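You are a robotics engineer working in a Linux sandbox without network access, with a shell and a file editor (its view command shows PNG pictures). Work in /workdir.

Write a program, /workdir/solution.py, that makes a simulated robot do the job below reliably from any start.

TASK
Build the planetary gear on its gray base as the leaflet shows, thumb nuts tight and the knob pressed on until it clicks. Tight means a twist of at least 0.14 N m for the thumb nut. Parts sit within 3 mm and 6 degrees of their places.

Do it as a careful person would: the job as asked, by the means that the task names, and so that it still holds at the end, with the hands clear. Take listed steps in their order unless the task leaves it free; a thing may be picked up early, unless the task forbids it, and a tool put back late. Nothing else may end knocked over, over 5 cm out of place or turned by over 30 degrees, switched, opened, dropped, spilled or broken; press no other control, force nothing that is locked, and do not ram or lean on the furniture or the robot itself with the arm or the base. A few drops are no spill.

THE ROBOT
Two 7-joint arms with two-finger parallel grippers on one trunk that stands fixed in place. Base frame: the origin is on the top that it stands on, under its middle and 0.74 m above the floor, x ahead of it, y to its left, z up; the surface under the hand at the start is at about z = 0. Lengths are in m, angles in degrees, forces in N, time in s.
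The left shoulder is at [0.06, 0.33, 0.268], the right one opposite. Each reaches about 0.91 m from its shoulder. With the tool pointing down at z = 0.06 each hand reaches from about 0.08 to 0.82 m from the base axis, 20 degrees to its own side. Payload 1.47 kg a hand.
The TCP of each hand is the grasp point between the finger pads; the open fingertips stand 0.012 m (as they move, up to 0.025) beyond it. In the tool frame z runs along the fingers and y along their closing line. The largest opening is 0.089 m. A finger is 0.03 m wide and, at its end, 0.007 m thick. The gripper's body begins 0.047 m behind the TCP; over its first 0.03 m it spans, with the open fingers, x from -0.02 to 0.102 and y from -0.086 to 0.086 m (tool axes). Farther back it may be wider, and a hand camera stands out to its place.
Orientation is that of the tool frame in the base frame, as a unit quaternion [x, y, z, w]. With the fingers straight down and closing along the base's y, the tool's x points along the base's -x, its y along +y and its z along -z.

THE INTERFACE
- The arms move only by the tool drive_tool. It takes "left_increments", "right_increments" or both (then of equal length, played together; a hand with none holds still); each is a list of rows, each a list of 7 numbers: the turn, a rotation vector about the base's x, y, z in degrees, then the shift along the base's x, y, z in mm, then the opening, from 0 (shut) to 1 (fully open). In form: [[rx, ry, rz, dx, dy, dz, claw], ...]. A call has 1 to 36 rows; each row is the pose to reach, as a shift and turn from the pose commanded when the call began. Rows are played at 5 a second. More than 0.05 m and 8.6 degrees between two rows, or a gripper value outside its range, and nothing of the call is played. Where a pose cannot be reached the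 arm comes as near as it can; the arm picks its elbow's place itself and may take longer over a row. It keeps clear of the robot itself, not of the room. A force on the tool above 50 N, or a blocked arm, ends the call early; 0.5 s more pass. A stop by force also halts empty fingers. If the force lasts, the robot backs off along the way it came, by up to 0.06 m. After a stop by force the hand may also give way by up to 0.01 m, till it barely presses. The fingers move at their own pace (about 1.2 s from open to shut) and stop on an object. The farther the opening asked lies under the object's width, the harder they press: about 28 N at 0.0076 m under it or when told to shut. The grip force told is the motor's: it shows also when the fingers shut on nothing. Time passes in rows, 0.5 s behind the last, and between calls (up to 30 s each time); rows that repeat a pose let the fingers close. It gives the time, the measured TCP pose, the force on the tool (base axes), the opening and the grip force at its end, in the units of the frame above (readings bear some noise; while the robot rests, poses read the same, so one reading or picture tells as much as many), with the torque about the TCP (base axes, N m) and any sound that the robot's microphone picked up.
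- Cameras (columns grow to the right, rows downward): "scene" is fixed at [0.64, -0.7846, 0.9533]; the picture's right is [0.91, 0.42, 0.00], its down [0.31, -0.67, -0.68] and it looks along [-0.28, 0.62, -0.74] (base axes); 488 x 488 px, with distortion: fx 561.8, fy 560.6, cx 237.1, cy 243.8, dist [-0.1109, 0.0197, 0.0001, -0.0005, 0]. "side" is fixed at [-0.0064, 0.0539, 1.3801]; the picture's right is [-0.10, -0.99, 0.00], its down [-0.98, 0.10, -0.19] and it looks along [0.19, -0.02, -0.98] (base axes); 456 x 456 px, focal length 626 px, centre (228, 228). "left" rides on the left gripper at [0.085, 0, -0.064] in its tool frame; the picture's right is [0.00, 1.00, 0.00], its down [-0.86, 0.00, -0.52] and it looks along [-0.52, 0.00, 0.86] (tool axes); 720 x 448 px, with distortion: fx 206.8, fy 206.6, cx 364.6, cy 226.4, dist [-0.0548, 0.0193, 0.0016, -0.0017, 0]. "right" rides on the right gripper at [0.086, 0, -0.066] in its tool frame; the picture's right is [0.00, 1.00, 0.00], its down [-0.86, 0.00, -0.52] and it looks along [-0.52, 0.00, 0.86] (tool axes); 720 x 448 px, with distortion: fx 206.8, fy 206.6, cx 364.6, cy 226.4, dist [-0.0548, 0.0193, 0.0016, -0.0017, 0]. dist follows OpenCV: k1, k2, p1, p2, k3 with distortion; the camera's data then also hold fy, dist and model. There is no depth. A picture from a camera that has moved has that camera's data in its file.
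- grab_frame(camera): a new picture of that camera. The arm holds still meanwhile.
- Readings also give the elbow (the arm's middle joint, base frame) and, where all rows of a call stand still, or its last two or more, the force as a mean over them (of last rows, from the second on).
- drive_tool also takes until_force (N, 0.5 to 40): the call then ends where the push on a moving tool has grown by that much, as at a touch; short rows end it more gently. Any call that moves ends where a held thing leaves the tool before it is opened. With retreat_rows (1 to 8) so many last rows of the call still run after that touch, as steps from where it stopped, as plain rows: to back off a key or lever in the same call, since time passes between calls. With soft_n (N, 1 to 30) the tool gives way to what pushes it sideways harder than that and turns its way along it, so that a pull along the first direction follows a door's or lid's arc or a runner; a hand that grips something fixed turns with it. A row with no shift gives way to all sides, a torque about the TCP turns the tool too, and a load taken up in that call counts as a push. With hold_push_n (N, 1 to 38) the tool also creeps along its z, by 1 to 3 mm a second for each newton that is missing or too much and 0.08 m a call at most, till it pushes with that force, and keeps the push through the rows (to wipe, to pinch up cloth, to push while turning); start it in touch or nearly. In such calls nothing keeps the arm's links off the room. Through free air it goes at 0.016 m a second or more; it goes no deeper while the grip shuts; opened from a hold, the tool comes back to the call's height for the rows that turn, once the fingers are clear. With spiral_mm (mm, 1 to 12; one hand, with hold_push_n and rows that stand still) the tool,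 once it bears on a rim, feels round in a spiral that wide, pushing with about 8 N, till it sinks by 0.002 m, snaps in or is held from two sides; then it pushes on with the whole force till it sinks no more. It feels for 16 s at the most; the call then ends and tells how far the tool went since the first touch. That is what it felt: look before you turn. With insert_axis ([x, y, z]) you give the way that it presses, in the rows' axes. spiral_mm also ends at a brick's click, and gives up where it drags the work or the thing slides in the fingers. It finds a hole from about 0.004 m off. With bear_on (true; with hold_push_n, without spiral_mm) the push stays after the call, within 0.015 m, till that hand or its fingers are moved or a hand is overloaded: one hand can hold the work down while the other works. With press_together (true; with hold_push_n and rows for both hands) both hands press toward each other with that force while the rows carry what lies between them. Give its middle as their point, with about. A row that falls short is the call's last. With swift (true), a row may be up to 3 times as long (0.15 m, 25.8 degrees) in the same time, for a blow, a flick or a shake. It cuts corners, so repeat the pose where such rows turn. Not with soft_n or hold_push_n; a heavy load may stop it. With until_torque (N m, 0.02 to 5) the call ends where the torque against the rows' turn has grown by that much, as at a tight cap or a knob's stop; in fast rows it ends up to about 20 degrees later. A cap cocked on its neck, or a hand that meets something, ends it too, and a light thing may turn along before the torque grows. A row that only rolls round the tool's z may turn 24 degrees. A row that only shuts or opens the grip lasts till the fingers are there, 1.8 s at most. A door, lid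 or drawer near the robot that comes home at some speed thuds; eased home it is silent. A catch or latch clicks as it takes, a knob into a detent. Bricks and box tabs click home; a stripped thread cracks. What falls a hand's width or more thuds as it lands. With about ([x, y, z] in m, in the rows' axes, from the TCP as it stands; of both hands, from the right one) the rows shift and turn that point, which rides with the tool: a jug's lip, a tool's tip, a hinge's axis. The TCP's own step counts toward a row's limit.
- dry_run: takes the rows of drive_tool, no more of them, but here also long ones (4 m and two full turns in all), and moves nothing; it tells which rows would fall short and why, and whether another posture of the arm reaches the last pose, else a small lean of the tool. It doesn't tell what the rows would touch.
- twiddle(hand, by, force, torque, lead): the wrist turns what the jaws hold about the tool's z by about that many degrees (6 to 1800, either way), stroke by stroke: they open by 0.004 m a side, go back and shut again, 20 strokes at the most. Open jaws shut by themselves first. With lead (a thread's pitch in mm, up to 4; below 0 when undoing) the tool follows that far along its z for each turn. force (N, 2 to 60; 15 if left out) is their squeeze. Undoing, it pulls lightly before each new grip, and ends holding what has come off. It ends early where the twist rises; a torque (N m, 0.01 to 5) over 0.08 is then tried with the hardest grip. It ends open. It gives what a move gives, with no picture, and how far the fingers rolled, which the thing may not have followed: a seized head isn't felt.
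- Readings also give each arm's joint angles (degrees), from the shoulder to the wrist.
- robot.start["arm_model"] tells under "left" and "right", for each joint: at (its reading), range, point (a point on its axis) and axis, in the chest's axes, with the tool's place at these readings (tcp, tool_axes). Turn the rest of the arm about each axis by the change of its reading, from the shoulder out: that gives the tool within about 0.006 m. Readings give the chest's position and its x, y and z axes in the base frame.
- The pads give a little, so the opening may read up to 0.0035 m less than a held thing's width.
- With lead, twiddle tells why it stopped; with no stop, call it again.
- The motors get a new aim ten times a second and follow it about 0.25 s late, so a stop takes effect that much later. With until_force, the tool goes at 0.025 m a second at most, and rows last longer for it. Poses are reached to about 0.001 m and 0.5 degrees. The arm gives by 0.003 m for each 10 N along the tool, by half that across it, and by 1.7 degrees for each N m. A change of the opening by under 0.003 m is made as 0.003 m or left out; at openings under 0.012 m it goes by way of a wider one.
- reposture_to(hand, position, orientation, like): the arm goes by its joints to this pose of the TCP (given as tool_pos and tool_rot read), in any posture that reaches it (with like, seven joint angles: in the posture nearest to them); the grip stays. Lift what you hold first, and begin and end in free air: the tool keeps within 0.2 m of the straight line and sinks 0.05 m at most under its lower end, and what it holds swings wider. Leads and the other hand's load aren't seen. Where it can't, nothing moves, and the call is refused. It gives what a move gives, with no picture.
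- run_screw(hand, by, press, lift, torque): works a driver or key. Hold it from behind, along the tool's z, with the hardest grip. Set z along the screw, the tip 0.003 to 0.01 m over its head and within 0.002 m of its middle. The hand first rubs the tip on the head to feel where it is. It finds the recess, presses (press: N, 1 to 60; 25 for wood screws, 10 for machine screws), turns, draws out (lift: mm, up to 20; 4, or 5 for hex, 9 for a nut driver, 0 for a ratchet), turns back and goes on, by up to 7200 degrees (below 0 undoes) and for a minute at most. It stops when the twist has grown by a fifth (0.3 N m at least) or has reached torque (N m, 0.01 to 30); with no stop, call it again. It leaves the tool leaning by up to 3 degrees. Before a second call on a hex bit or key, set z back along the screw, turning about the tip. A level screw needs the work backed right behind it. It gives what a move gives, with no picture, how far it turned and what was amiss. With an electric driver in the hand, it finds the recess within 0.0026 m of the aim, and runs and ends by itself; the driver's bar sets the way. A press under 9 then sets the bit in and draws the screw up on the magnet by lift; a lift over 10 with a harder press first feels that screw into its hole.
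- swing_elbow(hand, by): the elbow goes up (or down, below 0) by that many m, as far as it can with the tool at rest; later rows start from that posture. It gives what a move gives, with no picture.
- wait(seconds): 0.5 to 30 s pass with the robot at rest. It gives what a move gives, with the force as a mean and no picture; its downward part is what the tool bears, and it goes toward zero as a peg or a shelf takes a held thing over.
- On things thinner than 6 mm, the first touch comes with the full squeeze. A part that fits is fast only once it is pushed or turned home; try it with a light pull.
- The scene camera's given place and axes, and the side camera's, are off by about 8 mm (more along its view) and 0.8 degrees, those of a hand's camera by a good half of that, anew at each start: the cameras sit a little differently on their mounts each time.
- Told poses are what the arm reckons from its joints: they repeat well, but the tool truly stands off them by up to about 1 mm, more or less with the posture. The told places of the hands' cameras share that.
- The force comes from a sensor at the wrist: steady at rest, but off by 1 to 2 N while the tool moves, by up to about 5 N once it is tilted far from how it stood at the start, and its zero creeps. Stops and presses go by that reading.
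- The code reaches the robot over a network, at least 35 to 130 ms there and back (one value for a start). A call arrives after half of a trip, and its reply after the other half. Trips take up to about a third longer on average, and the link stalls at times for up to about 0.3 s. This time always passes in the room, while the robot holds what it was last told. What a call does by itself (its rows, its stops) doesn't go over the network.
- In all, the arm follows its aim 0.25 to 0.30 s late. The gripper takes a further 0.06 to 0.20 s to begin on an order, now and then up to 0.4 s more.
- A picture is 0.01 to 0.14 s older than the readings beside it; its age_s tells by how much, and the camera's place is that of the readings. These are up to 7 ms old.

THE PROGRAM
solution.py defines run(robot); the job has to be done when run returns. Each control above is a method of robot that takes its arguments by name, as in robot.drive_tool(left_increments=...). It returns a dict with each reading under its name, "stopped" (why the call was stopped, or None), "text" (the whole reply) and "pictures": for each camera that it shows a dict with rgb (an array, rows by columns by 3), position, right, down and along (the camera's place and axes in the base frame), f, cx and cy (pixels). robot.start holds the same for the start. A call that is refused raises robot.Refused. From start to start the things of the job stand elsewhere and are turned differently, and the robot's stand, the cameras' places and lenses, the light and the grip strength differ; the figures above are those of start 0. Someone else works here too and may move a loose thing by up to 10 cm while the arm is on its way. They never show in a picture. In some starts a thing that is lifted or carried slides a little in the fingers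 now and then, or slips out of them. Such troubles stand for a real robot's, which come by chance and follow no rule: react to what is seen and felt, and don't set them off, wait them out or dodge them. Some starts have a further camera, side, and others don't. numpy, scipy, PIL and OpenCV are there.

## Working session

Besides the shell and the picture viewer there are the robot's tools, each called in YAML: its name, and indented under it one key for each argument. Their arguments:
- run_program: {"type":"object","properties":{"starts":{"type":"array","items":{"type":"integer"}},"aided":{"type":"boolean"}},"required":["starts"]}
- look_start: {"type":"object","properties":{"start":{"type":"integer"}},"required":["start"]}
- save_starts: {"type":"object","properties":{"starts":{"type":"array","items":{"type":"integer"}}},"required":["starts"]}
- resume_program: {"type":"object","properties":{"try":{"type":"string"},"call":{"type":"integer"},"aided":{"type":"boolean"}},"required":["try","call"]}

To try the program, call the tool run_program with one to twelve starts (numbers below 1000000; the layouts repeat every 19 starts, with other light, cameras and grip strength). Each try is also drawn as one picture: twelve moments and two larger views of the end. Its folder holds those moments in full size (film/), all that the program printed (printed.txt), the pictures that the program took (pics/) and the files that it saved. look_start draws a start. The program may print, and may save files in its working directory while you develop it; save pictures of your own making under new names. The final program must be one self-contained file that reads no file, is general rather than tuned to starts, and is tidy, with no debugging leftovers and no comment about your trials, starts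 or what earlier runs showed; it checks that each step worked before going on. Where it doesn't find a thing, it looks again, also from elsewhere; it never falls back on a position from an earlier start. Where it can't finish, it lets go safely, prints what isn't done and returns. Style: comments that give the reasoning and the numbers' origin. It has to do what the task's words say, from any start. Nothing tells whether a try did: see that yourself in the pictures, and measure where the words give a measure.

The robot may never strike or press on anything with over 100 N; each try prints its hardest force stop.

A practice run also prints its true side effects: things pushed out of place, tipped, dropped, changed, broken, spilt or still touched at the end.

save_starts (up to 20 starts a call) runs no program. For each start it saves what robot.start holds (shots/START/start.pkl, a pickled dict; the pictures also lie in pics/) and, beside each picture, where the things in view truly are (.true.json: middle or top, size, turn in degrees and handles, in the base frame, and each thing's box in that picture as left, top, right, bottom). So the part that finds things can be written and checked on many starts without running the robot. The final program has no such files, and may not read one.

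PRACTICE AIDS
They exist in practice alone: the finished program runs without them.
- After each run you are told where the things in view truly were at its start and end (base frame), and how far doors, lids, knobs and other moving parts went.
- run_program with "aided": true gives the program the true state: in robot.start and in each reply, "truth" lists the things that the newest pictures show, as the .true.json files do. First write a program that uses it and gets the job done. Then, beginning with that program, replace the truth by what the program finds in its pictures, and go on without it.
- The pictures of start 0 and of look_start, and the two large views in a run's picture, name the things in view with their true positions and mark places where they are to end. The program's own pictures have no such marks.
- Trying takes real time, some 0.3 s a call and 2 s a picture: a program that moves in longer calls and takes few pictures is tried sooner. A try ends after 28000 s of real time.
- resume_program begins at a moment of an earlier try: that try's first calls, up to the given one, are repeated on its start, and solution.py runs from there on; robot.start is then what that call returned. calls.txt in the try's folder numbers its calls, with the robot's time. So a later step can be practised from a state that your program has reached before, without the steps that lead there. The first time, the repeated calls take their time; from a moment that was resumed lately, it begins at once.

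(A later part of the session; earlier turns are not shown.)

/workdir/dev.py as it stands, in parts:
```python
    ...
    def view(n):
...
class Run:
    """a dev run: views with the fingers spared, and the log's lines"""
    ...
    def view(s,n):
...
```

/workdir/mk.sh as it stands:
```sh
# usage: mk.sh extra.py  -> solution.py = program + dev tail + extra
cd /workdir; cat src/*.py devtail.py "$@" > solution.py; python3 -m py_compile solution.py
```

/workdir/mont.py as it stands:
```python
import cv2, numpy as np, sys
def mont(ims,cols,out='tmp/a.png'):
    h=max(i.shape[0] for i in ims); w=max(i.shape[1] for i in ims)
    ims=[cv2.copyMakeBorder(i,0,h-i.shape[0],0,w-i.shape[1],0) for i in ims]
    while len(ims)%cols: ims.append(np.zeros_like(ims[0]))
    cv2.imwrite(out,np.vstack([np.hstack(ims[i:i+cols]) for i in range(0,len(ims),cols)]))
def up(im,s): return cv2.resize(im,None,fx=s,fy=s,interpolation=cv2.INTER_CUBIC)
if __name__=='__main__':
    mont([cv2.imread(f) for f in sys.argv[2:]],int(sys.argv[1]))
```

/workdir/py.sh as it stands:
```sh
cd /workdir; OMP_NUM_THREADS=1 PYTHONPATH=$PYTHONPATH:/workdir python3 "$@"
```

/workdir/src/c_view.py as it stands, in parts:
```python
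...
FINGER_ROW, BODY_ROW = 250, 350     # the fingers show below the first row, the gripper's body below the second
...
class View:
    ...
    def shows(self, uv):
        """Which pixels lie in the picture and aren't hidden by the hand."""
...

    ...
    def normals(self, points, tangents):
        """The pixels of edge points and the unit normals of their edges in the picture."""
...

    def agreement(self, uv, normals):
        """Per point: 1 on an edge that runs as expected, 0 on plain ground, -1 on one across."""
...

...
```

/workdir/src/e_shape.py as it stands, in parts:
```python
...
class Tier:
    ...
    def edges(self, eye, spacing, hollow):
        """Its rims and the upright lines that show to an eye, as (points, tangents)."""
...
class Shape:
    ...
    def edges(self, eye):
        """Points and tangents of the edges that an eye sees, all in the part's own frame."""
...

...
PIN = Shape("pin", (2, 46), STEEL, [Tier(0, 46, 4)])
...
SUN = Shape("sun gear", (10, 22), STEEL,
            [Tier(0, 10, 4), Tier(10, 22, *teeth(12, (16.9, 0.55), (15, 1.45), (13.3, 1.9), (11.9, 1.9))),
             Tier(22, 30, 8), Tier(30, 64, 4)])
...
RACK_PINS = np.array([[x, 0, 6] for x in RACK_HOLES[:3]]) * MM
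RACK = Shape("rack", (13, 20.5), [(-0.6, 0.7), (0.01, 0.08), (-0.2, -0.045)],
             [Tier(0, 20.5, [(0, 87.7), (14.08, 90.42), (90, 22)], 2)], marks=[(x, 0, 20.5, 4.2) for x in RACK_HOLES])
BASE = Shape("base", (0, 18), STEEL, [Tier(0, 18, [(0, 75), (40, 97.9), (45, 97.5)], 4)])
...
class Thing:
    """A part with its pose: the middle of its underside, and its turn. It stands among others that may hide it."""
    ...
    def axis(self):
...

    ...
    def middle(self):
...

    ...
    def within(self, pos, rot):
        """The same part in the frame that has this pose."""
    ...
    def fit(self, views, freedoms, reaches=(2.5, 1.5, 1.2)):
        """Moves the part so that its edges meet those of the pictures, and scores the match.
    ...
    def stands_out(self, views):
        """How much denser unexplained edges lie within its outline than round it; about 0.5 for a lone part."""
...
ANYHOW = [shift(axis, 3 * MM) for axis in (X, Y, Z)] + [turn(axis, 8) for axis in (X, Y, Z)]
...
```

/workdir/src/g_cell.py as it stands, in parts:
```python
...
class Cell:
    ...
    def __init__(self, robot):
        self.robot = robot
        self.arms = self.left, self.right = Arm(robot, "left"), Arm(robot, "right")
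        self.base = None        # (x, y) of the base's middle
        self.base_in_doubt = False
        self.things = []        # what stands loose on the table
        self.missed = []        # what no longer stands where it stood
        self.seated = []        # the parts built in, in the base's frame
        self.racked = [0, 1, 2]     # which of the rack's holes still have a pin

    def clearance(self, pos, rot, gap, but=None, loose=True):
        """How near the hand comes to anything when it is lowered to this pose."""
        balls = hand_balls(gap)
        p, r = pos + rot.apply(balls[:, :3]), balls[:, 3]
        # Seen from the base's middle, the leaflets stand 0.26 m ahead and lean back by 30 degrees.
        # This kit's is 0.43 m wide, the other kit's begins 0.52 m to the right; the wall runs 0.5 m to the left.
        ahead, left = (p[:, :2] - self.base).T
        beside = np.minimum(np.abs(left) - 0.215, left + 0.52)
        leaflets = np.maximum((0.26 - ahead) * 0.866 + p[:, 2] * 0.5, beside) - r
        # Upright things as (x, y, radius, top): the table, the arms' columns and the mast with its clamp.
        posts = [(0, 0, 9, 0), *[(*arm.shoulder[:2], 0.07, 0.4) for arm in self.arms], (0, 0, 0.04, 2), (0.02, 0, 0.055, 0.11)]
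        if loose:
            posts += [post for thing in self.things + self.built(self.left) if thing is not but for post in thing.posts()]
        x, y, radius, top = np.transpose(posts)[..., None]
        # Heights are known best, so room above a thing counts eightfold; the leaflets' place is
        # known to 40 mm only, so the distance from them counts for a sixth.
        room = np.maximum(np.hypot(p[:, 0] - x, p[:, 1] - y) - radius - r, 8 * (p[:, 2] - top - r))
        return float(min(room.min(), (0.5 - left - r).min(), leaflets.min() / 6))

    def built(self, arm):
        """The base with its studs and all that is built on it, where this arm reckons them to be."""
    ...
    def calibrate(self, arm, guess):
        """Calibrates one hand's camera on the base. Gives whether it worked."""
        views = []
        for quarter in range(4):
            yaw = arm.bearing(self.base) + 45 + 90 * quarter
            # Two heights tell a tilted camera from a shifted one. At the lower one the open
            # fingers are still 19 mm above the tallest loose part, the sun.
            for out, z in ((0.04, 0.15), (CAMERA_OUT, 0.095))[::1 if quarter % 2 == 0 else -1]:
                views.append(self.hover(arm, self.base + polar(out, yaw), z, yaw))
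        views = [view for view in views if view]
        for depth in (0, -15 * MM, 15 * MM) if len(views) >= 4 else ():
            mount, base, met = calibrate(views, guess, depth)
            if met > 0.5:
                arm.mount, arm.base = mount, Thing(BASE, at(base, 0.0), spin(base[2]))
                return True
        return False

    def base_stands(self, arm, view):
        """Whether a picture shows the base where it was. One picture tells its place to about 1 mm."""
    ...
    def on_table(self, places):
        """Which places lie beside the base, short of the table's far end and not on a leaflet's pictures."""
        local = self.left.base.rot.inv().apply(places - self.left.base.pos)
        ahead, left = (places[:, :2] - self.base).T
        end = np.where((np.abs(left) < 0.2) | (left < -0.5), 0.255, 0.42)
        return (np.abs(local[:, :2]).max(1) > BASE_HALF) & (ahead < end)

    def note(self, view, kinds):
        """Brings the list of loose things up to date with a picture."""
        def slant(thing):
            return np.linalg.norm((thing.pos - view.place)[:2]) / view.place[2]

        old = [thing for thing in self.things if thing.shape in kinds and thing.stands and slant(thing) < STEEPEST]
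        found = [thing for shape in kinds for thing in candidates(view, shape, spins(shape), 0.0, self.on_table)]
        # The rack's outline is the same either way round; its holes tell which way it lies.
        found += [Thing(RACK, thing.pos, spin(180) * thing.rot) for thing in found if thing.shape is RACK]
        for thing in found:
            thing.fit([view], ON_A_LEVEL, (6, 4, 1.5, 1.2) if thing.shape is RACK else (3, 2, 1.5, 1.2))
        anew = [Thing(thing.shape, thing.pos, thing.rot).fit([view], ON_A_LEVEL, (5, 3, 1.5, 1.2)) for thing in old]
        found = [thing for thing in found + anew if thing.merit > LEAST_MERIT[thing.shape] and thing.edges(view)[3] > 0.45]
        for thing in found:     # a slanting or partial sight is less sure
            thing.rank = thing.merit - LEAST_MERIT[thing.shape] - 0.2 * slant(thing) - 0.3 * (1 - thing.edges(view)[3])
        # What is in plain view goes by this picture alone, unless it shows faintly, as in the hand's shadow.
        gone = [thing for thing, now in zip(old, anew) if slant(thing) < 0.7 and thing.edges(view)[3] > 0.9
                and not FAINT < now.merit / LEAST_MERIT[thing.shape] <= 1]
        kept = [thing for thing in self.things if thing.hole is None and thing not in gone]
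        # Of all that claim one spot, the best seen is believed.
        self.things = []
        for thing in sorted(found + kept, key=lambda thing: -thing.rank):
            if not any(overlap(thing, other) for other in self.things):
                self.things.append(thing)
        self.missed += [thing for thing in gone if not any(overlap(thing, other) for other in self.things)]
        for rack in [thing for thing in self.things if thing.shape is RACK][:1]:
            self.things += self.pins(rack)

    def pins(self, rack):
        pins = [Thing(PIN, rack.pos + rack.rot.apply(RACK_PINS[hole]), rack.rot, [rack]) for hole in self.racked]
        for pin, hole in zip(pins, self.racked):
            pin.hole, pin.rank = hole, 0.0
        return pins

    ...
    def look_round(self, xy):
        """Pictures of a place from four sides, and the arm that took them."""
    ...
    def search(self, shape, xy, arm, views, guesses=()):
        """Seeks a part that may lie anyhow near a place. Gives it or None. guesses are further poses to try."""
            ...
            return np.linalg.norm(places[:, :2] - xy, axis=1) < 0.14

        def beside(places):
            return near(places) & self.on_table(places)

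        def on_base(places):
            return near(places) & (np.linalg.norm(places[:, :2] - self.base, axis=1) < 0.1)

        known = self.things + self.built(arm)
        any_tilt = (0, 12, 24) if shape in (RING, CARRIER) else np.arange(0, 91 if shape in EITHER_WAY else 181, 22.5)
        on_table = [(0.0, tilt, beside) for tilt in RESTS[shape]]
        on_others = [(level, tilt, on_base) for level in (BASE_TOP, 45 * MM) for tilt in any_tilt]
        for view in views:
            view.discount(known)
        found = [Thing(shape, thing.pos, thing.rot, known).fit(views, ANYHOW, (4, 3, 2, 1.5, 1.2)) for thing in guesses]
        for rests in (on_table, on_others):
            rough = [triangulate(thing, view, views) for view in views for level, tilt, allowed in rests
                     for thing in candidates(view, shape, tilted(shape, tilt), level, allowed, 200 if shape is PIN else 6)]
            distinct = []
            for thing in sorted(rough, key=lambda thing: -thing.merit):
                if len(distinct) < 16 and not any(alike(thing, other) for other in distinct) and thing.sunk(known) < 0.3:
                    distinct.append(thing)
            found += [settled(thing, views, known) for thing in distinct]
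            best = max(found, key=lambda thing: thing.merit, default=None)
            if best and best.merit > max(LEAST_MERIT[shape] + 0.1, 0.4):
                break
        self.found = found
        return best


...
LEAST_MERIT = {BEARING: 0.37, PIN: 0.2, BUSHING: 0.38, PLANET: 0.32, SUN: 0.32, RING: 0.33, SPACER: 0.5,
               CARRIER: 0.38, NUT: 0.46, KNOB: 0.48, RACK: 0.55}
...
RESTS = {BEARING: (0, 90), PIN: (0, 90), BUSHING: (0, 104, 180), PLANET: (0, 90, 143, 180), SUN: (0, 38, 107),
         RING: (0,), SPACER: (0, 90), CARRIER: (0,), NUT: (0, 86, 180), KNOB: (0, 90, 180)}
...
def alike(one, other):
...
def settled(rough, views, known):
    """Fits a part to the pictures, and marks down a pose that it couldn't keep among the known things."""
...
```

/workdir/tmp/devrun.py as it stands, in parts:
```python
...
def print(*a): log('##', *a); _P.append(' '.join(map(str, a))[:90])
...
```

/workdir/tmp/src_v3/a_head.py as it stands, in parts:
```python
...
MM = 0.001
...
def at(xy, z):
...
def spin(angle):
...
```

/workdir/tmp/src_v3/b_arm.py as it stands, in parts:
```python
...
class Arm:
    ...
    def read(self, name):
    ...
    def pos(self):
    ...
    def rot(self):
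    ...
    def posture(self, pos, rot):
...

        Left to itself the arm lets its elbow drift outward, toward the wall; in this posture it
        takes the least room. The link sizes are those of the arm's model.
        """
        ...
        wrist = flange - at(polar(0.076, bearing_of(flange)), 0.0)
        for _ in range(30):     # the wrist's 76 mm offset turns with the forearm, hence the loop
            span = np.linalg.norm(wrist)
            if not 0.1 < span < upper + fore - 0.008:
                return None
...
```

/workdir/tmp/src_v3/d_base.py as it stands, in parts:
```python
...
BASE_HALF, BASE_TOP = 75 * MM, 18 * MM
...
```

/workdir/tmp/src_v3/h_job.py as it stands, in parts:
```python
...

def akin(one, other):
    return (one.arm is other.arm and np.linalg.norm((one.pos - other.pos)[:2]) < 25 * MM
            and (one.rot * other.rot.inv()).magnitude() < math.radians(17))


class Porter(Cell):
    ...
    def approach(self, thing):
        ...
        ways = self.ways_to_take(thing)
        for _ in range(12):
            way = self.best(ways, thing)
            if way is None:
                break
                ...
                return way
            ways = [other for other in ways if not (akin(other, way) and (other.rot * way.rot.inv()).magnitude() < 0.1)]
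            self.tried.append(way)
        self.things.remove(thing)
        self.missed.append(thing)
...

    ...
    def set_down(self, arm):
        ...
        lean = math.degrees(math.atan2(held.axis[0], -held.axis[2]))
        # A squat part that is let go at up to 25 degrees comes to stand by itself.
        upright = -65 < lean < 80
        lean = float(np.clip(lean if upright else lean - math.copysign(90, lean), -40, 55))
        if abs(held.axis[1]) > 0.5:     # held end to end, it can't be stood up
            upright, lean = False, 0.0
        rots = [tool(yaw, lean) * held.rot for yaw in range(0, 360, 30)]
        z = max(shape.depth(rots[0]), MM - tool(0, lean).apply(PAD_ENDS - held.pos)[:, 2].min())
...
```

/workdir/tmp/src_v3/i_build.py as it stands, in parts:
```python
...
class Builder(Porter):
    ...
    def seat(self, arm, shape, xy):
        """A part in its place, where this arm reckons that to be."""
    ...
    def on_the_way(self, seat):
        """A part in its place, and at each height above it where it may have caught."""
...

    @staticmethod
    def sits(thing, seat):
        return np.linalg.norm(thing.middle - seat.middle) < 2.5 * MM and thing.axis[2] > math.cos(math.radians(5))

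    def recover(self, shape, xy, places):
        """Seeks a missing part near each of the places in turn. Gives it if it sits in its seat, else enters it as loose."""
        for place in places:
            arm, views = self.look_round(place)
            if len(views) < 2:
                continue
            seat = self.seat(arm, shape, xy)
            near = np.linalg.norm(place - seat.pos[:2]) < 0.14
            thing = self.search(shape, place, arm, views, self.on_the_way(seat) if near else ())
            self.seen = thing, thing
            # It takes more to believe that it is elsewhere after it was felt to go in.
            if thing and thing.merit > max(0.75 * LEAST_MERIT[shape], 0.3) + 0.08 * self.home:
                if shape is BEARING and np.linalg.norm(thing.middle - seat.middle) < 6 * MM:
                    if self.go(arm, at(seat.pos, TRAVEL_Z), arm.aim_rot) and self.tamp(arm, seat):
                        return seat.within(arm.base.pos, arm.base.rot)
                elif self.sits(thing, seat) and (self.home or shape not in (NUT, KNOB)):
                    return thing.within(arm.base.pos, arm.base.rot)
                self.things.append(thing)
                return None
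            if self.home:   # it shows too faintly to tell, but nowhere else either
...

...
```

View /workdir/tmp/a.png

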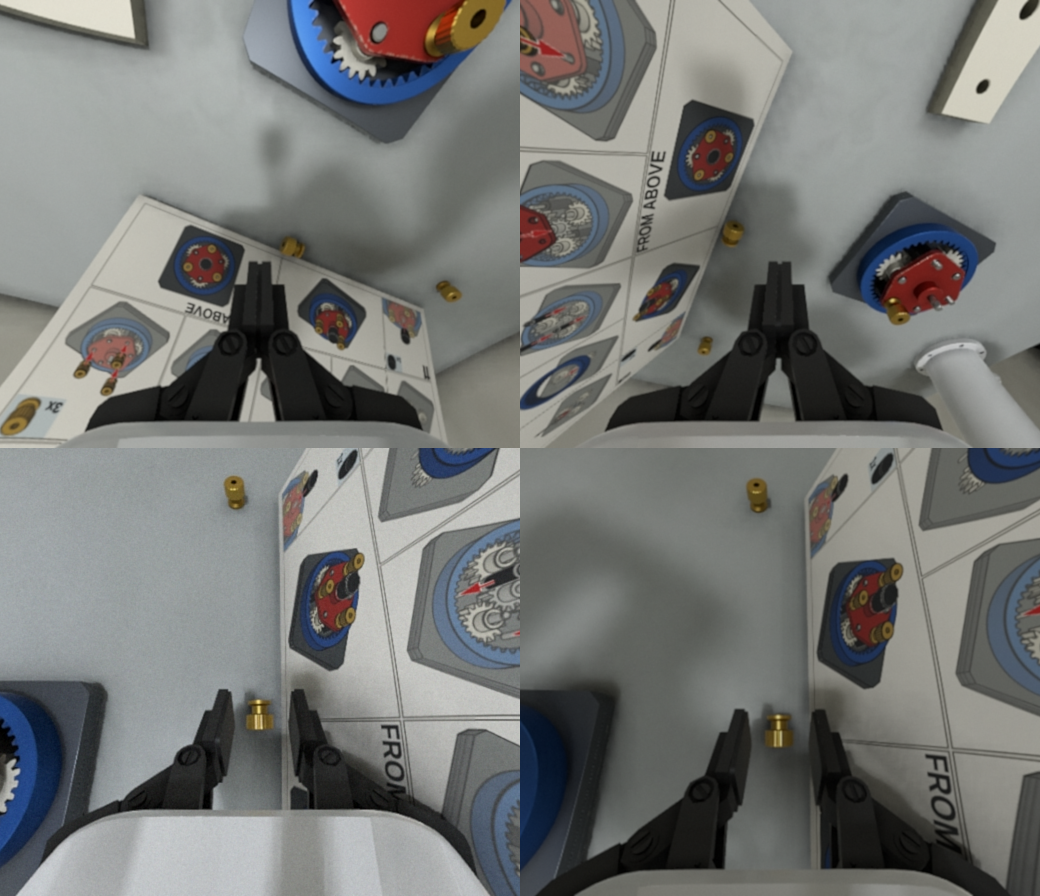

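```bash
cd /workdir && cat > tmp/t38.py <<'EOF'
import os,sys; os.chdir('/workdir'); sys.path.insert(0,'.')
from dev import *
ims=[]
for D in sorted(glob.glob('runs/03[346]_*')):
    r=Run(D); base=r.cal['left'][1]
    n0=int([re.search(r'pic#(\d+)',l)[1] for l in r.L[:[i for i,l in enumerate(r.L) if l.startswith('#B start')][0]] if 'pic#' in l][-1])
    V=[r.view(n) for n in range(n0-11,n0+1)]
    aheads=np.arange(0.18,0.36,0.001); 
    best=[]
    for slant in np.arange(-4,4.1,0.5):
        left=np.linspace(-0.17,0.17,40)
        P=at(base[:2]+np.stack([aheads[:,None]+left*math.tan(math.radians(slant)),left+0*aheads[:,None]],-1),0.0)
        tot=np.zeros(len(aheads)); cnt=np.zeros(len(aheads))
        for v in V:
            if v.place[0]<0.38: continue
            uv,nn=v.normals(P,Y); ok=v.shows(uv)&(np.linalg.norm(P[...,:2]-v.place[:2],axis=-1)<0.3)
            tot+=(v.agreement(uv,nn)*ok).sum(1); cnt+=ok.sum(1)
        best.append(tot/(cnt+10))
    best=np.array(best); prof=best.max(0)
    i=np.argmax(prof>0.45); j=i+prof[i:i+4].argmax()
    print(D[-7:],'base y %.2f'%base[1],'foot %.3f slant %.1f score %.2f; before max %.2f; overall %.2f at %.3f'%(aheads[j],-4+0.5*best[:,j].argmax(),prof[j],prof[:max(i-5,1)].max(),prof.max(),aheads[prof.argmax()]))
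EOF
sh py.sh tmp/t38.py
```

```text
start47 base y 0.38 foot 0.253 slant 0.0 score 0.65; before max 0.22; overall 0.84 at 0.259
start51 base y 0.13 foot 0.245 slant 0.0 score 0.61; before max 0.22; overall 0.84 at 0.251
start52 base y 0.18 foot 0.224 slant 2.5 score 0.52; before max 0.21; overall 0.66 at 0.228
start53 base y 0.18 foot 0.261 slant -1.0 score 0.61; before max 0.21; overall 0.86 at 0.268
start54 base y 0.13 foot 0.254 slant -4.0 score 0.55; before max 0.29; overall 0.83 at 0.260
start55 base y 0.08 foot 0.240 slant -0.5 score 0.58; before max 0.22; overall 0.82 at 0.245
start56 base y 0.18 foot 0.253 slant 3.0 score 0.59; before max 0.26; overall 0.85 at 0.260
start57 base y 0.08 foot 0.254 slant 1.0 score 0.65; before max 0.23; overall 0.83 at 0.259
start58 base y 0.08 foot 0.247 slant -1.0 score 0.62; before max 0.25; overall 0.85 at 0.253
start59 base y 0.28 foot 0.256 slant 0.0 score 0.57; before max 0.23; overall 0.87 at 0.262
start60 base y 0.18 foot 0.252 slant 0.5 score 0.57; before max 0.27; overall 0.71 at 0.256
start61 base y 0.13 foot 0.251 slant 0.0 score 0.63; before max 0.21; overall 0.87 at 0.258
start62 base y 0.28 foot 0.250 slant -1.0 score 0.63; before max 0.23; overall 0.83 at 0.255
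start63 base y 0.03 foot 0.253 slant 1.0 score 0.61; before max 0.29; overall 0.86 at 0.259
start64 base y 0.18 foot 0.253 slant -0.5 score 0.61; before max 0.25; overall 0.87 at 0.259
start66 base y 0.38 foot 0.252 slant 0.0 score 0.57; before max 0.22; overall 0.85 at 0.259
start70 base y 0.13 foot 0.247 slant -1.0 score 0.62; before max 0.22; overall 0.80 at 0.250
start71 base y 0.18 foot 0.225 slant 2.5 score 0.55; before max 0.23; overall 0.71 at 0.229
start78 base y 0.28 foot 0.255 slant -1.0 score 0.59; before max 0.24; overall 0.84 at 0.261
start79 base y 0.18 foot 0.251 slant 1.0 score 0.53; before max 0.27; overall 0.78 at 0.256
```

```bash
cd /workdir && cat > tmp/t38.py <<'EOF'
import os,sys; os.chdir('/workdir'); sys.path.insert(0,'.')
from dev import *
for D in sorted(glob.glob('runs/03[346]_*')):
    r=Run(D); base=r.cal['left'][1]
    n0=int([re.search(r'pic#(\d+)',l)[1] for l in r.L[:[i for i,l in enumerate(r.L) if l.startswith('#B start')][0]] if 'pic#' in l][-1])
    V=[r.view(n) for n in range(max(1,n0-27),n0-11)]
    V=[v for v in V if v.side=='left']
    for v in V: v.clear[FINGER_ROW:]=0
    ahead,slant,left=np.meshgrid(np.arange(0.18,0.34,0.001),np.arange(-0.1,0.1,0.01),np.linspace(-0.17,0.17,30),indexing='ij')
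    P=at(base[:2]+np.stack([ahead+slant*left,left],-1),0.0)
    tot=cnt=0
    for v in V:
        uv,nn=v.normals(P,Y); ok=v.shows(uv)
        tot=tot+(v.agreement(uv,nn)*ok).sum(2); cnt=cnt+ok.sum(2)
    S=tot/(cnt+10); i=np.unravel_index(S.argmax(),S.shape)
    prof=S.max(1); j=np.argmax(prof>0.8*prof.max())
    print(D[-7:],len(V),'foot %.3f slant %.1f score %.2f n %d; first %.3f'%(ahead[i][0],np.degrees(slant[i][0]),S[i],cnt[i],ahead[j,0,0]))
EOF
sh py.sh tmp/t38.py
```

```text
start47 9 foot 0.258 slant 1.1 score 0.64 n 25; first 0.250
start51 8 foot 0.249 slant -0.6 score 0.74 n 55; first 0.247
start52 8 foot 0.231 slant 0.6 score 0.80 n 66; first 0.224
start53 8 foot 0.269 slant -0.0 score 0.78 n 49; first 0.262
start54 8 foot 0.264 slant -2.3 score 0.77 n 52; first 0.255
start55 8 foot 0.249 slant -0.0 score 0.81 n 53; first 0.241
start56 8 foot 0.263 slant 3.4 score 0.74 n 46; first 0.254
start57 8 foot 0.256 slant 1.1 score 0.76 n 52; first 0.254
start58 8 foot 0.255 slant -0.6 score 0.83 n 59; first 0.247
start59 8 foot 0.261 slant 1.1 score 0.70 n 30; first 0.253
start60 8 foot 0.254 slant -1.1 score 0.78 n 53; first 0.251
start61 8 foot 0.255 slant -0.6 score 0.73 n 52; first 0.252
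start62 8 foot 0.253 slant -0.6 score 0.69 n 30; first 0.248
start63 8 foot 0.263 slant 1.1 score 0.80 n 57; first 0.255
start64 8 foot 0.258 slant 0.6 score 0.79 n 49; first 0.254
start66 8 foot 0.255 slant -0.0 score 0.71 n 38; first 0.250
start70 8 foot 0.250 slant -0.6 score 0.77 n 53; first 0.247
start71 8 foot 0.227 slant 0.6 score 0.78 n 59; first 0.224
start78 8 foot 0.265 slant -0.0 score 0.69 n 27; first 0.256
start79 8 foot 0.259 slant -0.6 score 0.79 n 51; first 0.251
```

```bash
cd /workdir && grep -h '^#C spac' runs/036_*/log.txt | cut -c1-110 | awk '{printf "%s %s%s%s %s  |", $8,$9,$10,$11,$13; if (NR%3==0) print ""}'; echo; grep -h '^#C spac' runs/036_*/log.txt | head -3; for d in runs/036_*; do echo $d tight=$(grep -c 'twid.*STOP the twist.*' $d/log.txt) snap=$(grep -c snap $d/log.txt) $(grep -h 'twid.*STOP' $d/log.txt | sed -E "s/.*'torque': ([0-9.]+).*STOP (.{30}).*/\1 \2/" | sort | uniq -c | tr '\n' ';'); done; grep -h '^#C' runs/036_*/log.txt | grep NOT | cut -c1-130
```

```text
m0.41 [0.0-0.11.9] ok  |m0.40 [0.00.01.8] ok  |m0.28 [0.0-0.01.5] ok  |
m0.48 [0.10.01.9] ok  |m0.42 [0.00.02.0] ok  |m0.29 [0.00.02.5] ok  |
m0.45 [0.0-0.11.8] ok  |m0.50 [0.00.12.0] ok  |m0.30 [-0.0-0.02.5] NOT  |
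m0.37 [-0.00.00.9] ok  |m0.39 [-0.00.02.0] ok  |m0.30 [-0.00.01.8] ok  |
m0.53 [0.10.00.9] ok  |m0.39 [-0.1-0.11.1] ok  |m0.28 [-0.0-0.024.9] NOT  |
m0.36 [-0.0-0.0-0.1] ok  |m0.27 [0.00.01.9] ok  |m0.31 [-0.0-0.02.2] ok  |
m0.40 [0.0-0.11.8] ok  |m0.37 [-0.0-0.02.7] NOT  |m0.27 [0.00.01.9] ok  |

#C spac pic 132 [0.0 -0.1 0.4] m0.41 [0.0 -0.1 1.9] m0.44 ok yaw -0 TRUE [1.8 -1.1 -0.0] yaw 0 tilt 0
#C spac pic 138 [0.0 0.0 1.8] m0.40 [0.0 0.0 1.8] m0.40 ok yaw -0 TRUE [1.7 -1.0 0.0] yaw 0 tilt 0
#C spac pic 142 [-0.0 0.0 1.2] m0.28 [0.0 -0.0 1.5] m0.28 ok yaw -0 TRUE [1.6 -1.3 -0.0] yaw 0 tilt 0
runs/036_start62 tight=3 snap=1 3 0.22 the twist at the wrist rose to;
runs/036_start63 tight=3 snap=1 3 0.22 the twist at the wrist rose to;
runs/036_start64 tight=3 snap=1 3 0.22 the twist at the wrist rose to;
runs/036_start66 tight=3 snap=1 3 0.22 the twist at the wrist rose to;
runs/036_start70 tight=3 snap=1 3 0.22 the twist at the wrist rose to;
runs/036_start71 tight=3 snap=1 3 0.22 the twist at the wrist rose to;
runs/036_start78 tight=0 snap=0
runs/036_start79 tight=3 snap=1 3 0.22 the twist at the wrist rose to;
#C spac pic 108 [0.0 0.0 0.1] m0.30 [-0.0 -0.0 2.5] m0.36 NOT yaw -0 TRUE [-0.4 0.4 0.0] yaw 0 tilt 0
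#C spac pic 111 [-0.0 -0.1 -0.5] m0.28 [-0.0 -0.0 24.9] m0.36 NOT yaw -0 TRUE [0.5 1.4 0.0] yaw 0 tilt 0
#C spac pic 115 [-0.0 -0.0 2.5] m0.37 [-0.0 -0.0 2.7] m0.37 NOT yaw 0 TRUE [-0.3 0.9 -0.0] yaw 0 tilt 0
```

```bash
cd /workdir && python3 - <<'EOF'
def sub(p,*pairs):
    s=open(p).read()
    for a,b in pairs:
        assert s.count(a)==1,(p,a[:60],s.count(a)); s=s.replace(a,b)
    open(p,'w').write(s)

open('src/d_base.py','a').write('''

def find_leaflet(views, base):
    """The leaflet's lower edge, the one long line ahead of the base that all pictures put at the same place on the table.

    Gives how well it shows, how far ahead of the base's middle it runs, and its slope.
    """
    ahead, slope, left = np.mgrid[0.18:0.34:MM, -0.1:0.1:0.01, -0.17:0.17:30j]
    total, count = 0.0, 10
    for view in views:
        uv, normals = view.normals(at(base + np.stack([ahead + slope * left, left], -1), 0.0), Y)
        total += (view.agreement(uv, normals) * view.shows(uv)).sum(2)
        count += view.shows(uv).sum(2)
    i = np.unravel_index((total / count).argmax(), total.shape)
    return (total / count)[i], ahead[i][0] - 5 * MM, slope[i][0]     # the line is printed 5 mm from the edge
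''')

sub('src/g_cell.py',
("""        self.base_in_doubt = False
        self.things""","""        self.base_in_doubt = False
        self.foot = 0.24, 0.0   # how far ahead of it the leaflet stands, and the slope of that line
        self.things"""),
("""    def clearance(self, pos, rot, gap, but=None, loose=True):
""","""    def short_of_leaflets(self, places):
        \"\"\"How far places lie in front of the leaflets' foot, and how far beside the leaflets.

        This kit's is 0.43 m wide and faces the base; the other kit's begins 0.52 m to the right of it.
        \"\"\"
        ahead, left = (places[:, :2] - self.base).T
        front = np.where(left > -0.37, self.foot[0] + self.foot[1] * left, 0.24) - ahead
        return front, np.minimum(np.abs(left) - 0.215, left + 0.52)

    def clearance(self, pos, rot, gap, but=None, loose=True):
"""),
("""        # Seen from the base's middle, the leaflets stand 0.26 m ahead and lean back by 30 degrees.
        # This kit's is 0.43 m wide, the other kit's begins 0.52 m to the right; the wall runs 0.5 m to the left.
        ahead, left = (p[:, :2] - self.base).T
        beside = np.minimum(np.abs(left) - 0.215, left + 0.52)
        leaflets = np.maximum((0.26 - ahead) * 0.866 + p[:, 2] * 0.5, beside) - r
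""","""        # The leaflets lean back by 30 degrees; the wall runs 0.5 m to the left of the base.
        front, beside = self.short_of_leaflets(p)
        leaflets, wall = np.maximum(front * 0.866 + p[:, 2] * 0.5, beside) - r, self.base[1] + 0.5 - p[:, 1] - r
"""),
("""        # Heights are known best, so room above a thing counts eightfold; the leaflets' place is
        # known to 40 mm only, so the distance from them counts for a sixth.
""","""        # Heights are known best, so room above a thing counts eightfold. The distance from the leaflets
        # counts for less, and least on long moves, whose way the arm picks itself.
"""),
("(0.5 - left - r).min(), leaflets.min() / 6))","wall.min(), leaflets.min() / (3 if loose else 5)))"),
("""                arm.mount, arm.base = mount, Thing(BASE, at(base, 0.0), spin(base[2]))
""","""                arm.mount, arm.base = mount, Thing(BASE, at(base, 0.0), spin(base[2]))
                merit, *foot = find_leaflet(views, base[:2])
                if merit > 0.55 and arm is self.left:
                    self.foot = foot
"""),
("""        ahead, left = (places[:, :2] - self.base).T
        end = np.where((np.abs(left) < 0.2) | (left < -0.5), 0.255, 0.42)
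        return (np.abs(local[:, :2]).max(1) > BASE_HALF) & (ahead < end)
""","""        front, beside = self.short_of_leaflets(places)
        return (np.abs(local[:, :2]).max(1) > BASE_HALF) & (front > np.where(beside > -20 * MM, -0.17, -5 * MM))
"""),
("""        found = [Thing(shape, thing.pos, thing.rot, known).fit(views, ANYHOW, (4, 3, 2, 1.5, 1.2)) for thing in guesses]
""","""        found = [judged(Thing(shape, thing.pos, thing.rot, known).fit(views, ANYHOW, (4, 3, 2, 1.5, 1.2))) for thing in guesses]
"""),
("            found += [settled(thing, views, known) for thing in distinct]\n","            found += [judged(settled(thing, views, known)) for thing in distinct]\n"),
("""        known = self.things + self.built(arm)
        any_tilt""","""        def judged(thing):
            # A chance fit lies on known things or among other edges. The gear has more edges than are modelled.
            weight = 0.3 if self.on_table(thing.middle[None])[0] else 0.15
            thing.merit += weight * (np.clip(thing.stands_out(views), -0.3, 0.6) - 0.1)
            return thing

        known = self.things + self.built(arm)
        any_tilt"""),
("        self.found = found\n",""),
)

sub('src/h_job.py',
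('''def akin(one, other):
    return (one.arm is other.arm and np.linalg.norm((one.pos - other.pos)[:2]) < 25 * MM
            and (one.rot * other.rot.inv()).magnitude() < math.radians(17))
''','''def same_bearing(one, other):
    """Whether two ways use the same hand at the same lean."""
    return one.arm is other.arm and abs(one.rot.apply(X)[2] - other.rot.apply(X)[2]) < 0.1


def akin(one, other, angle=17):
    return (same_bearing(one, other) and np.linalg.norm((one.pos - other.pos)[:2]) < 25 * MM
            and (one.rot * other.rot.inv()).magnitude() < math.radians(angle))
'''.replace('same_bearing','leans_alike')),
("        for _ in range(12):\n            way = self.best(ways, thing)","        for _ in range(30):\n            way = self.best(ways, thing)"),
("""            ways = [other for other in ways if not (akin(other, way) and (other.rot * way.rot.inv()).magnitude() < 0.1)]
            self.tried.append(way)
""","""            # The robot is in its own way. Another turn of the hand seldom helps; another lean or hand does.
            ways = [other._replace(cost=other.cost + 5 * MM * leans_alike(other, way))
                    for other in ways if not akin(other, way, 6)]
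            self.tried.append(way)
"""),
("""        # A squat part that is let go at up to 25 degrees comes to stand by itself.
        upright = -65 < lean < 80
        lean = float(np.clip(lean if upright else lean - math.copysign(90, lean), -40, 55))
        if abs(held.axis[1]) > 0.5:     # held end to end, it can't be stood up
            upright, lean = False, 0.0
""","""        # A squat part that is let go at up to 25 degrees from a rest finds it by itself; a slender one falls over.
        slack = 0 if shape in (PIN, SUN) else 25
        tilt = min(RESTS[shape], key=lambda rest: (max(abs(lean - math.copysign(rest, lean) - 7.5) - 47.5 - slack, 0), rest))
        upright, lean = tilt == 0, float(np.clip(lean - math.copysign(tilt, lean), -40, 55))
        if abs(held.axis[1]) > 0.5:     # held end to end, it can't be stood up
            upright, lean = False, 0.0
"""),
)

sub('src/i_build.py',
("""        return np.linalg.norm(thing.middle - seat.middle) < 2.5 * MM and thing.axis[2] > math.cos(math.radians(5))
""","""        \"\"\"Pictures tell a height to 3 mm only, but a part that catches stands at least 6 mm too high.\"\"\"
        off = thing.middle - seat.middle
        return np.linalg.norm(off[:2]) < 2.5 * MM and abs(off[2]) < 3.5 * MM and thing.tilt < 5
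"""),
("""        for place in places:
            arm, views = self.look_round(place)
""","""        places = [(place, True) for place in places]
        while places:
            place, first = places.pop(0)
            arm, views = self.look_round(place)
"""),
("""            near = np.linalg.norm(place - seat.pos[:2]) < 0.14
            thing = self.search(shape, place, arm, views, self.on_the_way(seat) if near else ())
            self.seen = thing, thing
            # It takes more to believe that it is elsewhere after it was felt to go in.
            if thing and thing.merit > max(0.75 * LEAST_MERIT[shape], 0.3) + 0.08 * self.home:
""","""            guesses = self.on_the_way(seat)
            if shape is PIN and self.known(RACK):   # it may have slid back into its hole
                guesses += self.pins(self.known(RACK), {0, 1, 2} - set(self.racked))
            thing = self.search(shape, place, arm, views, [one for one in guesses if np.linalg.norm(one.pos[:2] - place) < 0.14])
            self.seen = thing, thing
            # It takes more to believe that it is elsewhere after it was felt to go in.
            least = max(0.75 * LEAST_MERIT[shape], 0.3) + 0.08 * self.home
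            if thing and thing.merit > least:
"""),
("""                return seat.within(arm.base.pos, arm.base.rot)
        return None
""","""                return seat.within(arm.base.pos, arm.base.rot)
            if first and thing and thing.merit > least - 0.06 and np.linalg.norm(thing.middle[:2] - place) > 40 * MM:
                places.insert(0, (thing.middle[:2], False))     # it is worth a closer look
        return None
"""),
)
sub('src/g_cell.py',
("self.things += self.pins(rack)","self.things += self.pins(rack, self.racked)"),
("""    def pins(self, rack):
        pins = [Thing(PIN, rack.pos + rack.rot.apply(RACK_PINS[hole]), rack.rot, [rack]) for hole in self.racked]
        for pin, hole in zip(pins, self.racked):
""","""    @staticmethod
    def pins(rack, holes):
        pins = [Thing(PIN, rack.pos + rack.rot.apply(RACK_PINS[hole]), rack.rot, [rack]) for hole in holes]
        for pin, hole in zip(pins, holes):
"""))
EOF
cat tmp/t11.py | head -40; cat tmp/drops.py tmp/p.py
```

```text
import os,sys; os.chdir('/workdir'); sys.path.insert(0,'.')
from dev import *
import collections
from multiprocessing import Pool
def job(D):
    r=rec(D); st=pickle.load(open('shots/0/start.pkl','rb'))
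    class R: start=st
    c=Builder(R); t0=time.time()
    for arm in c.arms: b=r['cal'][arm.side][1]; arm.base=Thing(BASE,at(b,0.0),spin(b[2]))
    c.base=c.left.base.pos[:2]; c.left.wall=c.base[1]+0.49
    for n in r['survey']+[x[0] for x in r['close']][::2]: c.note(cview(r,n),KINDS)
    o=D[-7:]+' %.0fs '%(time.time()-t0)
    for sh in KINDS+[PIN]:
        T=[t for t in c.things if t.shape is sh]; tr=[x['centre'] for x in r['truth'] if KIND[x['name']] is sh]
        o+=' '+sh.name[:4]+':'+','.join('%.0f'%(t.merit*100)+('!' if tr and min(np.hypot(*(t.pos-x)[:2]) for x in tr)>0.007 else '') for t in T)


    return o
cv2.setNumThreads(1)
with Pool(2) as p: print('\n'.join(p.map(job,RUNS)))
# ---- harness: induced drops ----
_bring = Builder.bring
_S = {'rng': None, 'done': set()}
def _br(self, arm, pos, rots):
    if _S['rng'] is None: _S['rng'] = np.random.default_rng(int(abs(self.left.mount[0]) * 1e8))
    rng = _S['rng']; step = len(self.seated)
    to_seat = np.linalg.norm(pos[:2] - self.base) < 0.06
    if not to_seat or step in _S['done']: return _bring(self, arm, pos, rots)
    _S['done'].add(step)
    if rng.random() > DROP_P: return _bring(self, arm, pos, rots)
    mode = rng.choice(['table', 'table', 'near', 'over', 'low']); shape = arm.held.shape
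    start = arm.aim.copy(); v = np.zeros(3)
    if mode == 'table': v = unit(at(pos - start, 0.0)) * 0.04
    else:
        rot = _bring(self, arm, pos, rots)
        if rot is None: return rot
        if mode == 'low': self.lower(arm, at(pos, HANDLING[shape].entry + 20 * MM), rot)
        if mode == 'near':
            d = unit(at(start - pos, 0.0)); arm.drive(arm.aim + d * 0.08); v = -d * 0.02
    log('#D', shape.name, mode, _f(arm.pos))
    g = (arm.gap + 0.012) / FULL_GAP
    rows = [[0, 0, 0, *map(float, v * k * 1000), 0.0 if k < 1 else g] for k in range(1, 4)] + [[0, 0, 0, *map(float, v * 3000), 0.0]] * 4
    r = self.robot.drive_tool(**{arm.side + '_increments': rows}); arm.aim = arm.aim + 3 * v
    arm.finish(r, True); arm.drive(gap=0.0)
    log('#D not lost?', arm.gap)
    return _bring(self, arm, pos, rots)
Builder.bring = _br
DROP_P = 0.4
```

```bash
cd /workdir && cat > sub.py <<'EOF'
def sub(p,*pairs):
    s=open(p).read()
    for a,b in pairs:
        assert s.count(a)==1,(p,a[:60],s.count(a)); s=s.replace(a,b)
    open(p,'w').write(s)
EOF
python3 - <<'EOF'
from sub import sub
sub('src/g_cell.py',("if merit > 0.55 and arm is self.left:","if merit > 0.55:"))
sub('src/i_build.py',("""                self.things.append(thing)
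                return None
""","""                thing = next((pin for pin in guesses if pin.hole is not None and alike(pin, thing)), thing)
                self.racked += [thing.hole] * (thing.hole is not None)
                self.things.append(thing)
                return None
"""))
EOF
sed -i "s/V=\[v for v in V if v.side=='left'\]/V=[v for v in V if v.side=='right']/" tmp/t38.py; sh py.sh tmp/t38.py | awk '{printf "%s %s %s %s | ", $4,$6,$8,$10}'; echo; sh py.sh tmp/t11.py | cut -c1-170; cat tmp/t26.py | head -30
```

```text
0.257 -0.6 0.73 37; | 0.249 -0.6 0.74 50; | 0.224 0.6 0.78 54; | 0.269 -1.7 0.79 41; | 0.264 -2.9 0.77 47; | 0.247 -0.0 0.80 54; | 0.260 2.9 0.73 40; | 0.262 2.9 0.76 51; | 0.256 -0.0 0.78 49; | 0.263 1.1 0.76 35; | 0.259 -0.6 0.79 46; | 0.260 0.6 0.78 48; | 0.257 0.6 0.74 41; | 0.261 1.1 0.79 49; | 0.256 0.6 0.77 46; | 0.262 0.6 0.78 37; | 0.251 -0.6 0.76 49; | 0.230 1.1 0.81 61; | 0.261 1.1 0.74 43; | 0.257 -2.3 0.77 52; | 
_start2 9s  bear:46 bush:72,50,43 plan:59,60,45 sun :45 ring:55 spac:78,65,54 carr:70 thum:67,59,59 knob:61 rack:72 pin:0,0,0
_start4 9s  bear:80 bush:67,55,48 plan:62,54,42 sun :49 ring:61 spac:77,66,61 carr:60 thum:66,66,59 knob:61 rack:62 pin:0,0,0
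_start6 8s  bear:72 bush:78,66,73 plan:59,58,56 sun :62 ring:66 spac:66,73,71 carr:66 thum:71,64,65 knob:70 rack:69 pin:0,0,0
_start9 9s  bear:53 bush:81,56,50 plan:58,58,53 sun :45 ring:58 spac:78,67,65 carr:62 thum:64,67,71 knob:69 rack:76 pin:0,0,0
start20 8s  bear:75 bush:74,73,54 plan:63,61,49 sun :57 ring:58 spac:78,66,61 carr:67 thum:65,58,62 knob:78 rack:76 pin:0,0,0
start22 10s  bear:58 bush:67,53,54 plan:58,53,45 sun :54 ring:46 spac:79,58,61 carr:59 thum:70,69,65 knob:74 rack:77 pin:0,0,0
start24 8s  bear:76 bush:79,65,55 plan:60,53,53 sun :34 ring:49 spac:80,65,69 carr:59 thum:70,64,68 knob:63 rack:85 pin:0,0,0
start25 9s  bear:66 bush:79,68,72 plan:64,58,55 sun :60 ring:59 spac:85,70,77 carr:70 thum:69,61,66 knob:74 rack:73 pin:0,0,0
start26 9s  bear:55 bush:56,53,58 plan:57,50,53 sun :53 ring:61 spac:79,72,78 carr:64 thum:70,66,56 knob:73 rack:77 pin:0,0,0
start27 8s  bear:81 bush:73,72,53 plan:62,64,42 sun :50 ring:61 spac:78,65,73 carr:63 thum:70,68,57 knob:69 rack:78 pin:0,0,0
start30 10s  bear:46 bush:66,48,43 plan:52,53,51 sun :46 ring:57 spac:75,61,55 carr:63 thum:70,64,62 knob:65 rack:76 pin:0,0,0
start37 9s  bear:57 bush:67,68,55 plan:55,55,41 sun :51 ring:60 spac:78,73,66 carr:59 thum:69,69,65 knob:72 rack:82 pin:0,0,0
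from dev import *
def desc(c,w):
    if w is None: return 'None'
    z=w.rot.apply(Z); x=w.rot.apply(X); yaw=bearing_of(w.rot.apply(Y))-90
    lean=math.degrees(math.asin(x[2]))
    return '%s yaw %.0f(rel %.0f) lean %.0f gap %.0f cost %.1f room %.1f z %.0f'%(w.arm.side[0],wrap(yaw),wrap(yaw-w.arm.bearing(w.pos)),lean,w.gap*1e3,w.cost*1e3,1e3*c.clearance(w.pos,w.rot,w.gap,T),w.pos[2]*1e3)
for f in ('033_start47/search062','033_start51/search042','033_start51/search063','033_start53/search060','033_start52/search120','033_start52/search159','033_start52/search164'):
    c,arm,sh,xy,V,Tr=load_search('/workdir/runs/%s.pkl'%f); c.left.wall=c.base[1]+0.49
    c.things=[t for t in c.things if t.tilt<45]
    T=c.search(sh,xy,arm,V); c.things.append(T); t0=time.time(); w=c.best(c.ways_to_take(T),T)
    print(f[-17:],sh.name,'m%.2f'%T.merit,T.middle.round(3),'%.0f'%T.tilt,desc(c,w),'%.1fs'%(time.time()-t0))
c.base=np.array([0.315,0.28]); c.left.wall=0.77; c.seated=[]
for a in c.arms: a.base=Thing(BASE,(0.315,0.28,0),spin(0))
for sh,xy in ((PLANET,(0.131,0.262)),(PLANET,(0.179,0.376)),(PLANET,(0.147,0.22)),(PLANET,(0.137,0.191)),(RING,(0.196,0.426)),(BUSHING,(0.14,0.182)),(SPACER,(0.13,0.27)),(NUT,(0.13,0.40)),(PLANET,(0.5,0)),(PLANET,(0.099,0.027)),(PLANET,(0.515,-0.3))):
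    T=Thing(sh,(*xy,0),spin(0)); c.things=[T]; t0=time.time(); w=c.best(c.ways_to_take(T),T); print(sh.name,xy,desc(c,w),'%.1fs'%(time.time()-t0))
```

```bash
cd /workdir && sed -i 's/if rng.random() > DROP_P:/if rng.random() > DROP_P.get(arm.held.shape, DROP_P[None]):/' tmp/drops.py && echo 'DROP_P = {None: 0.05, SUN: 1.0, CARRIER: 0.4, RING: 0.4, KNOB: 0.5}' > tmp/p.py && sh mk.sh tmp/devrun.py tmp/drops.py tmp/p.py
```

```text
(no output)
```

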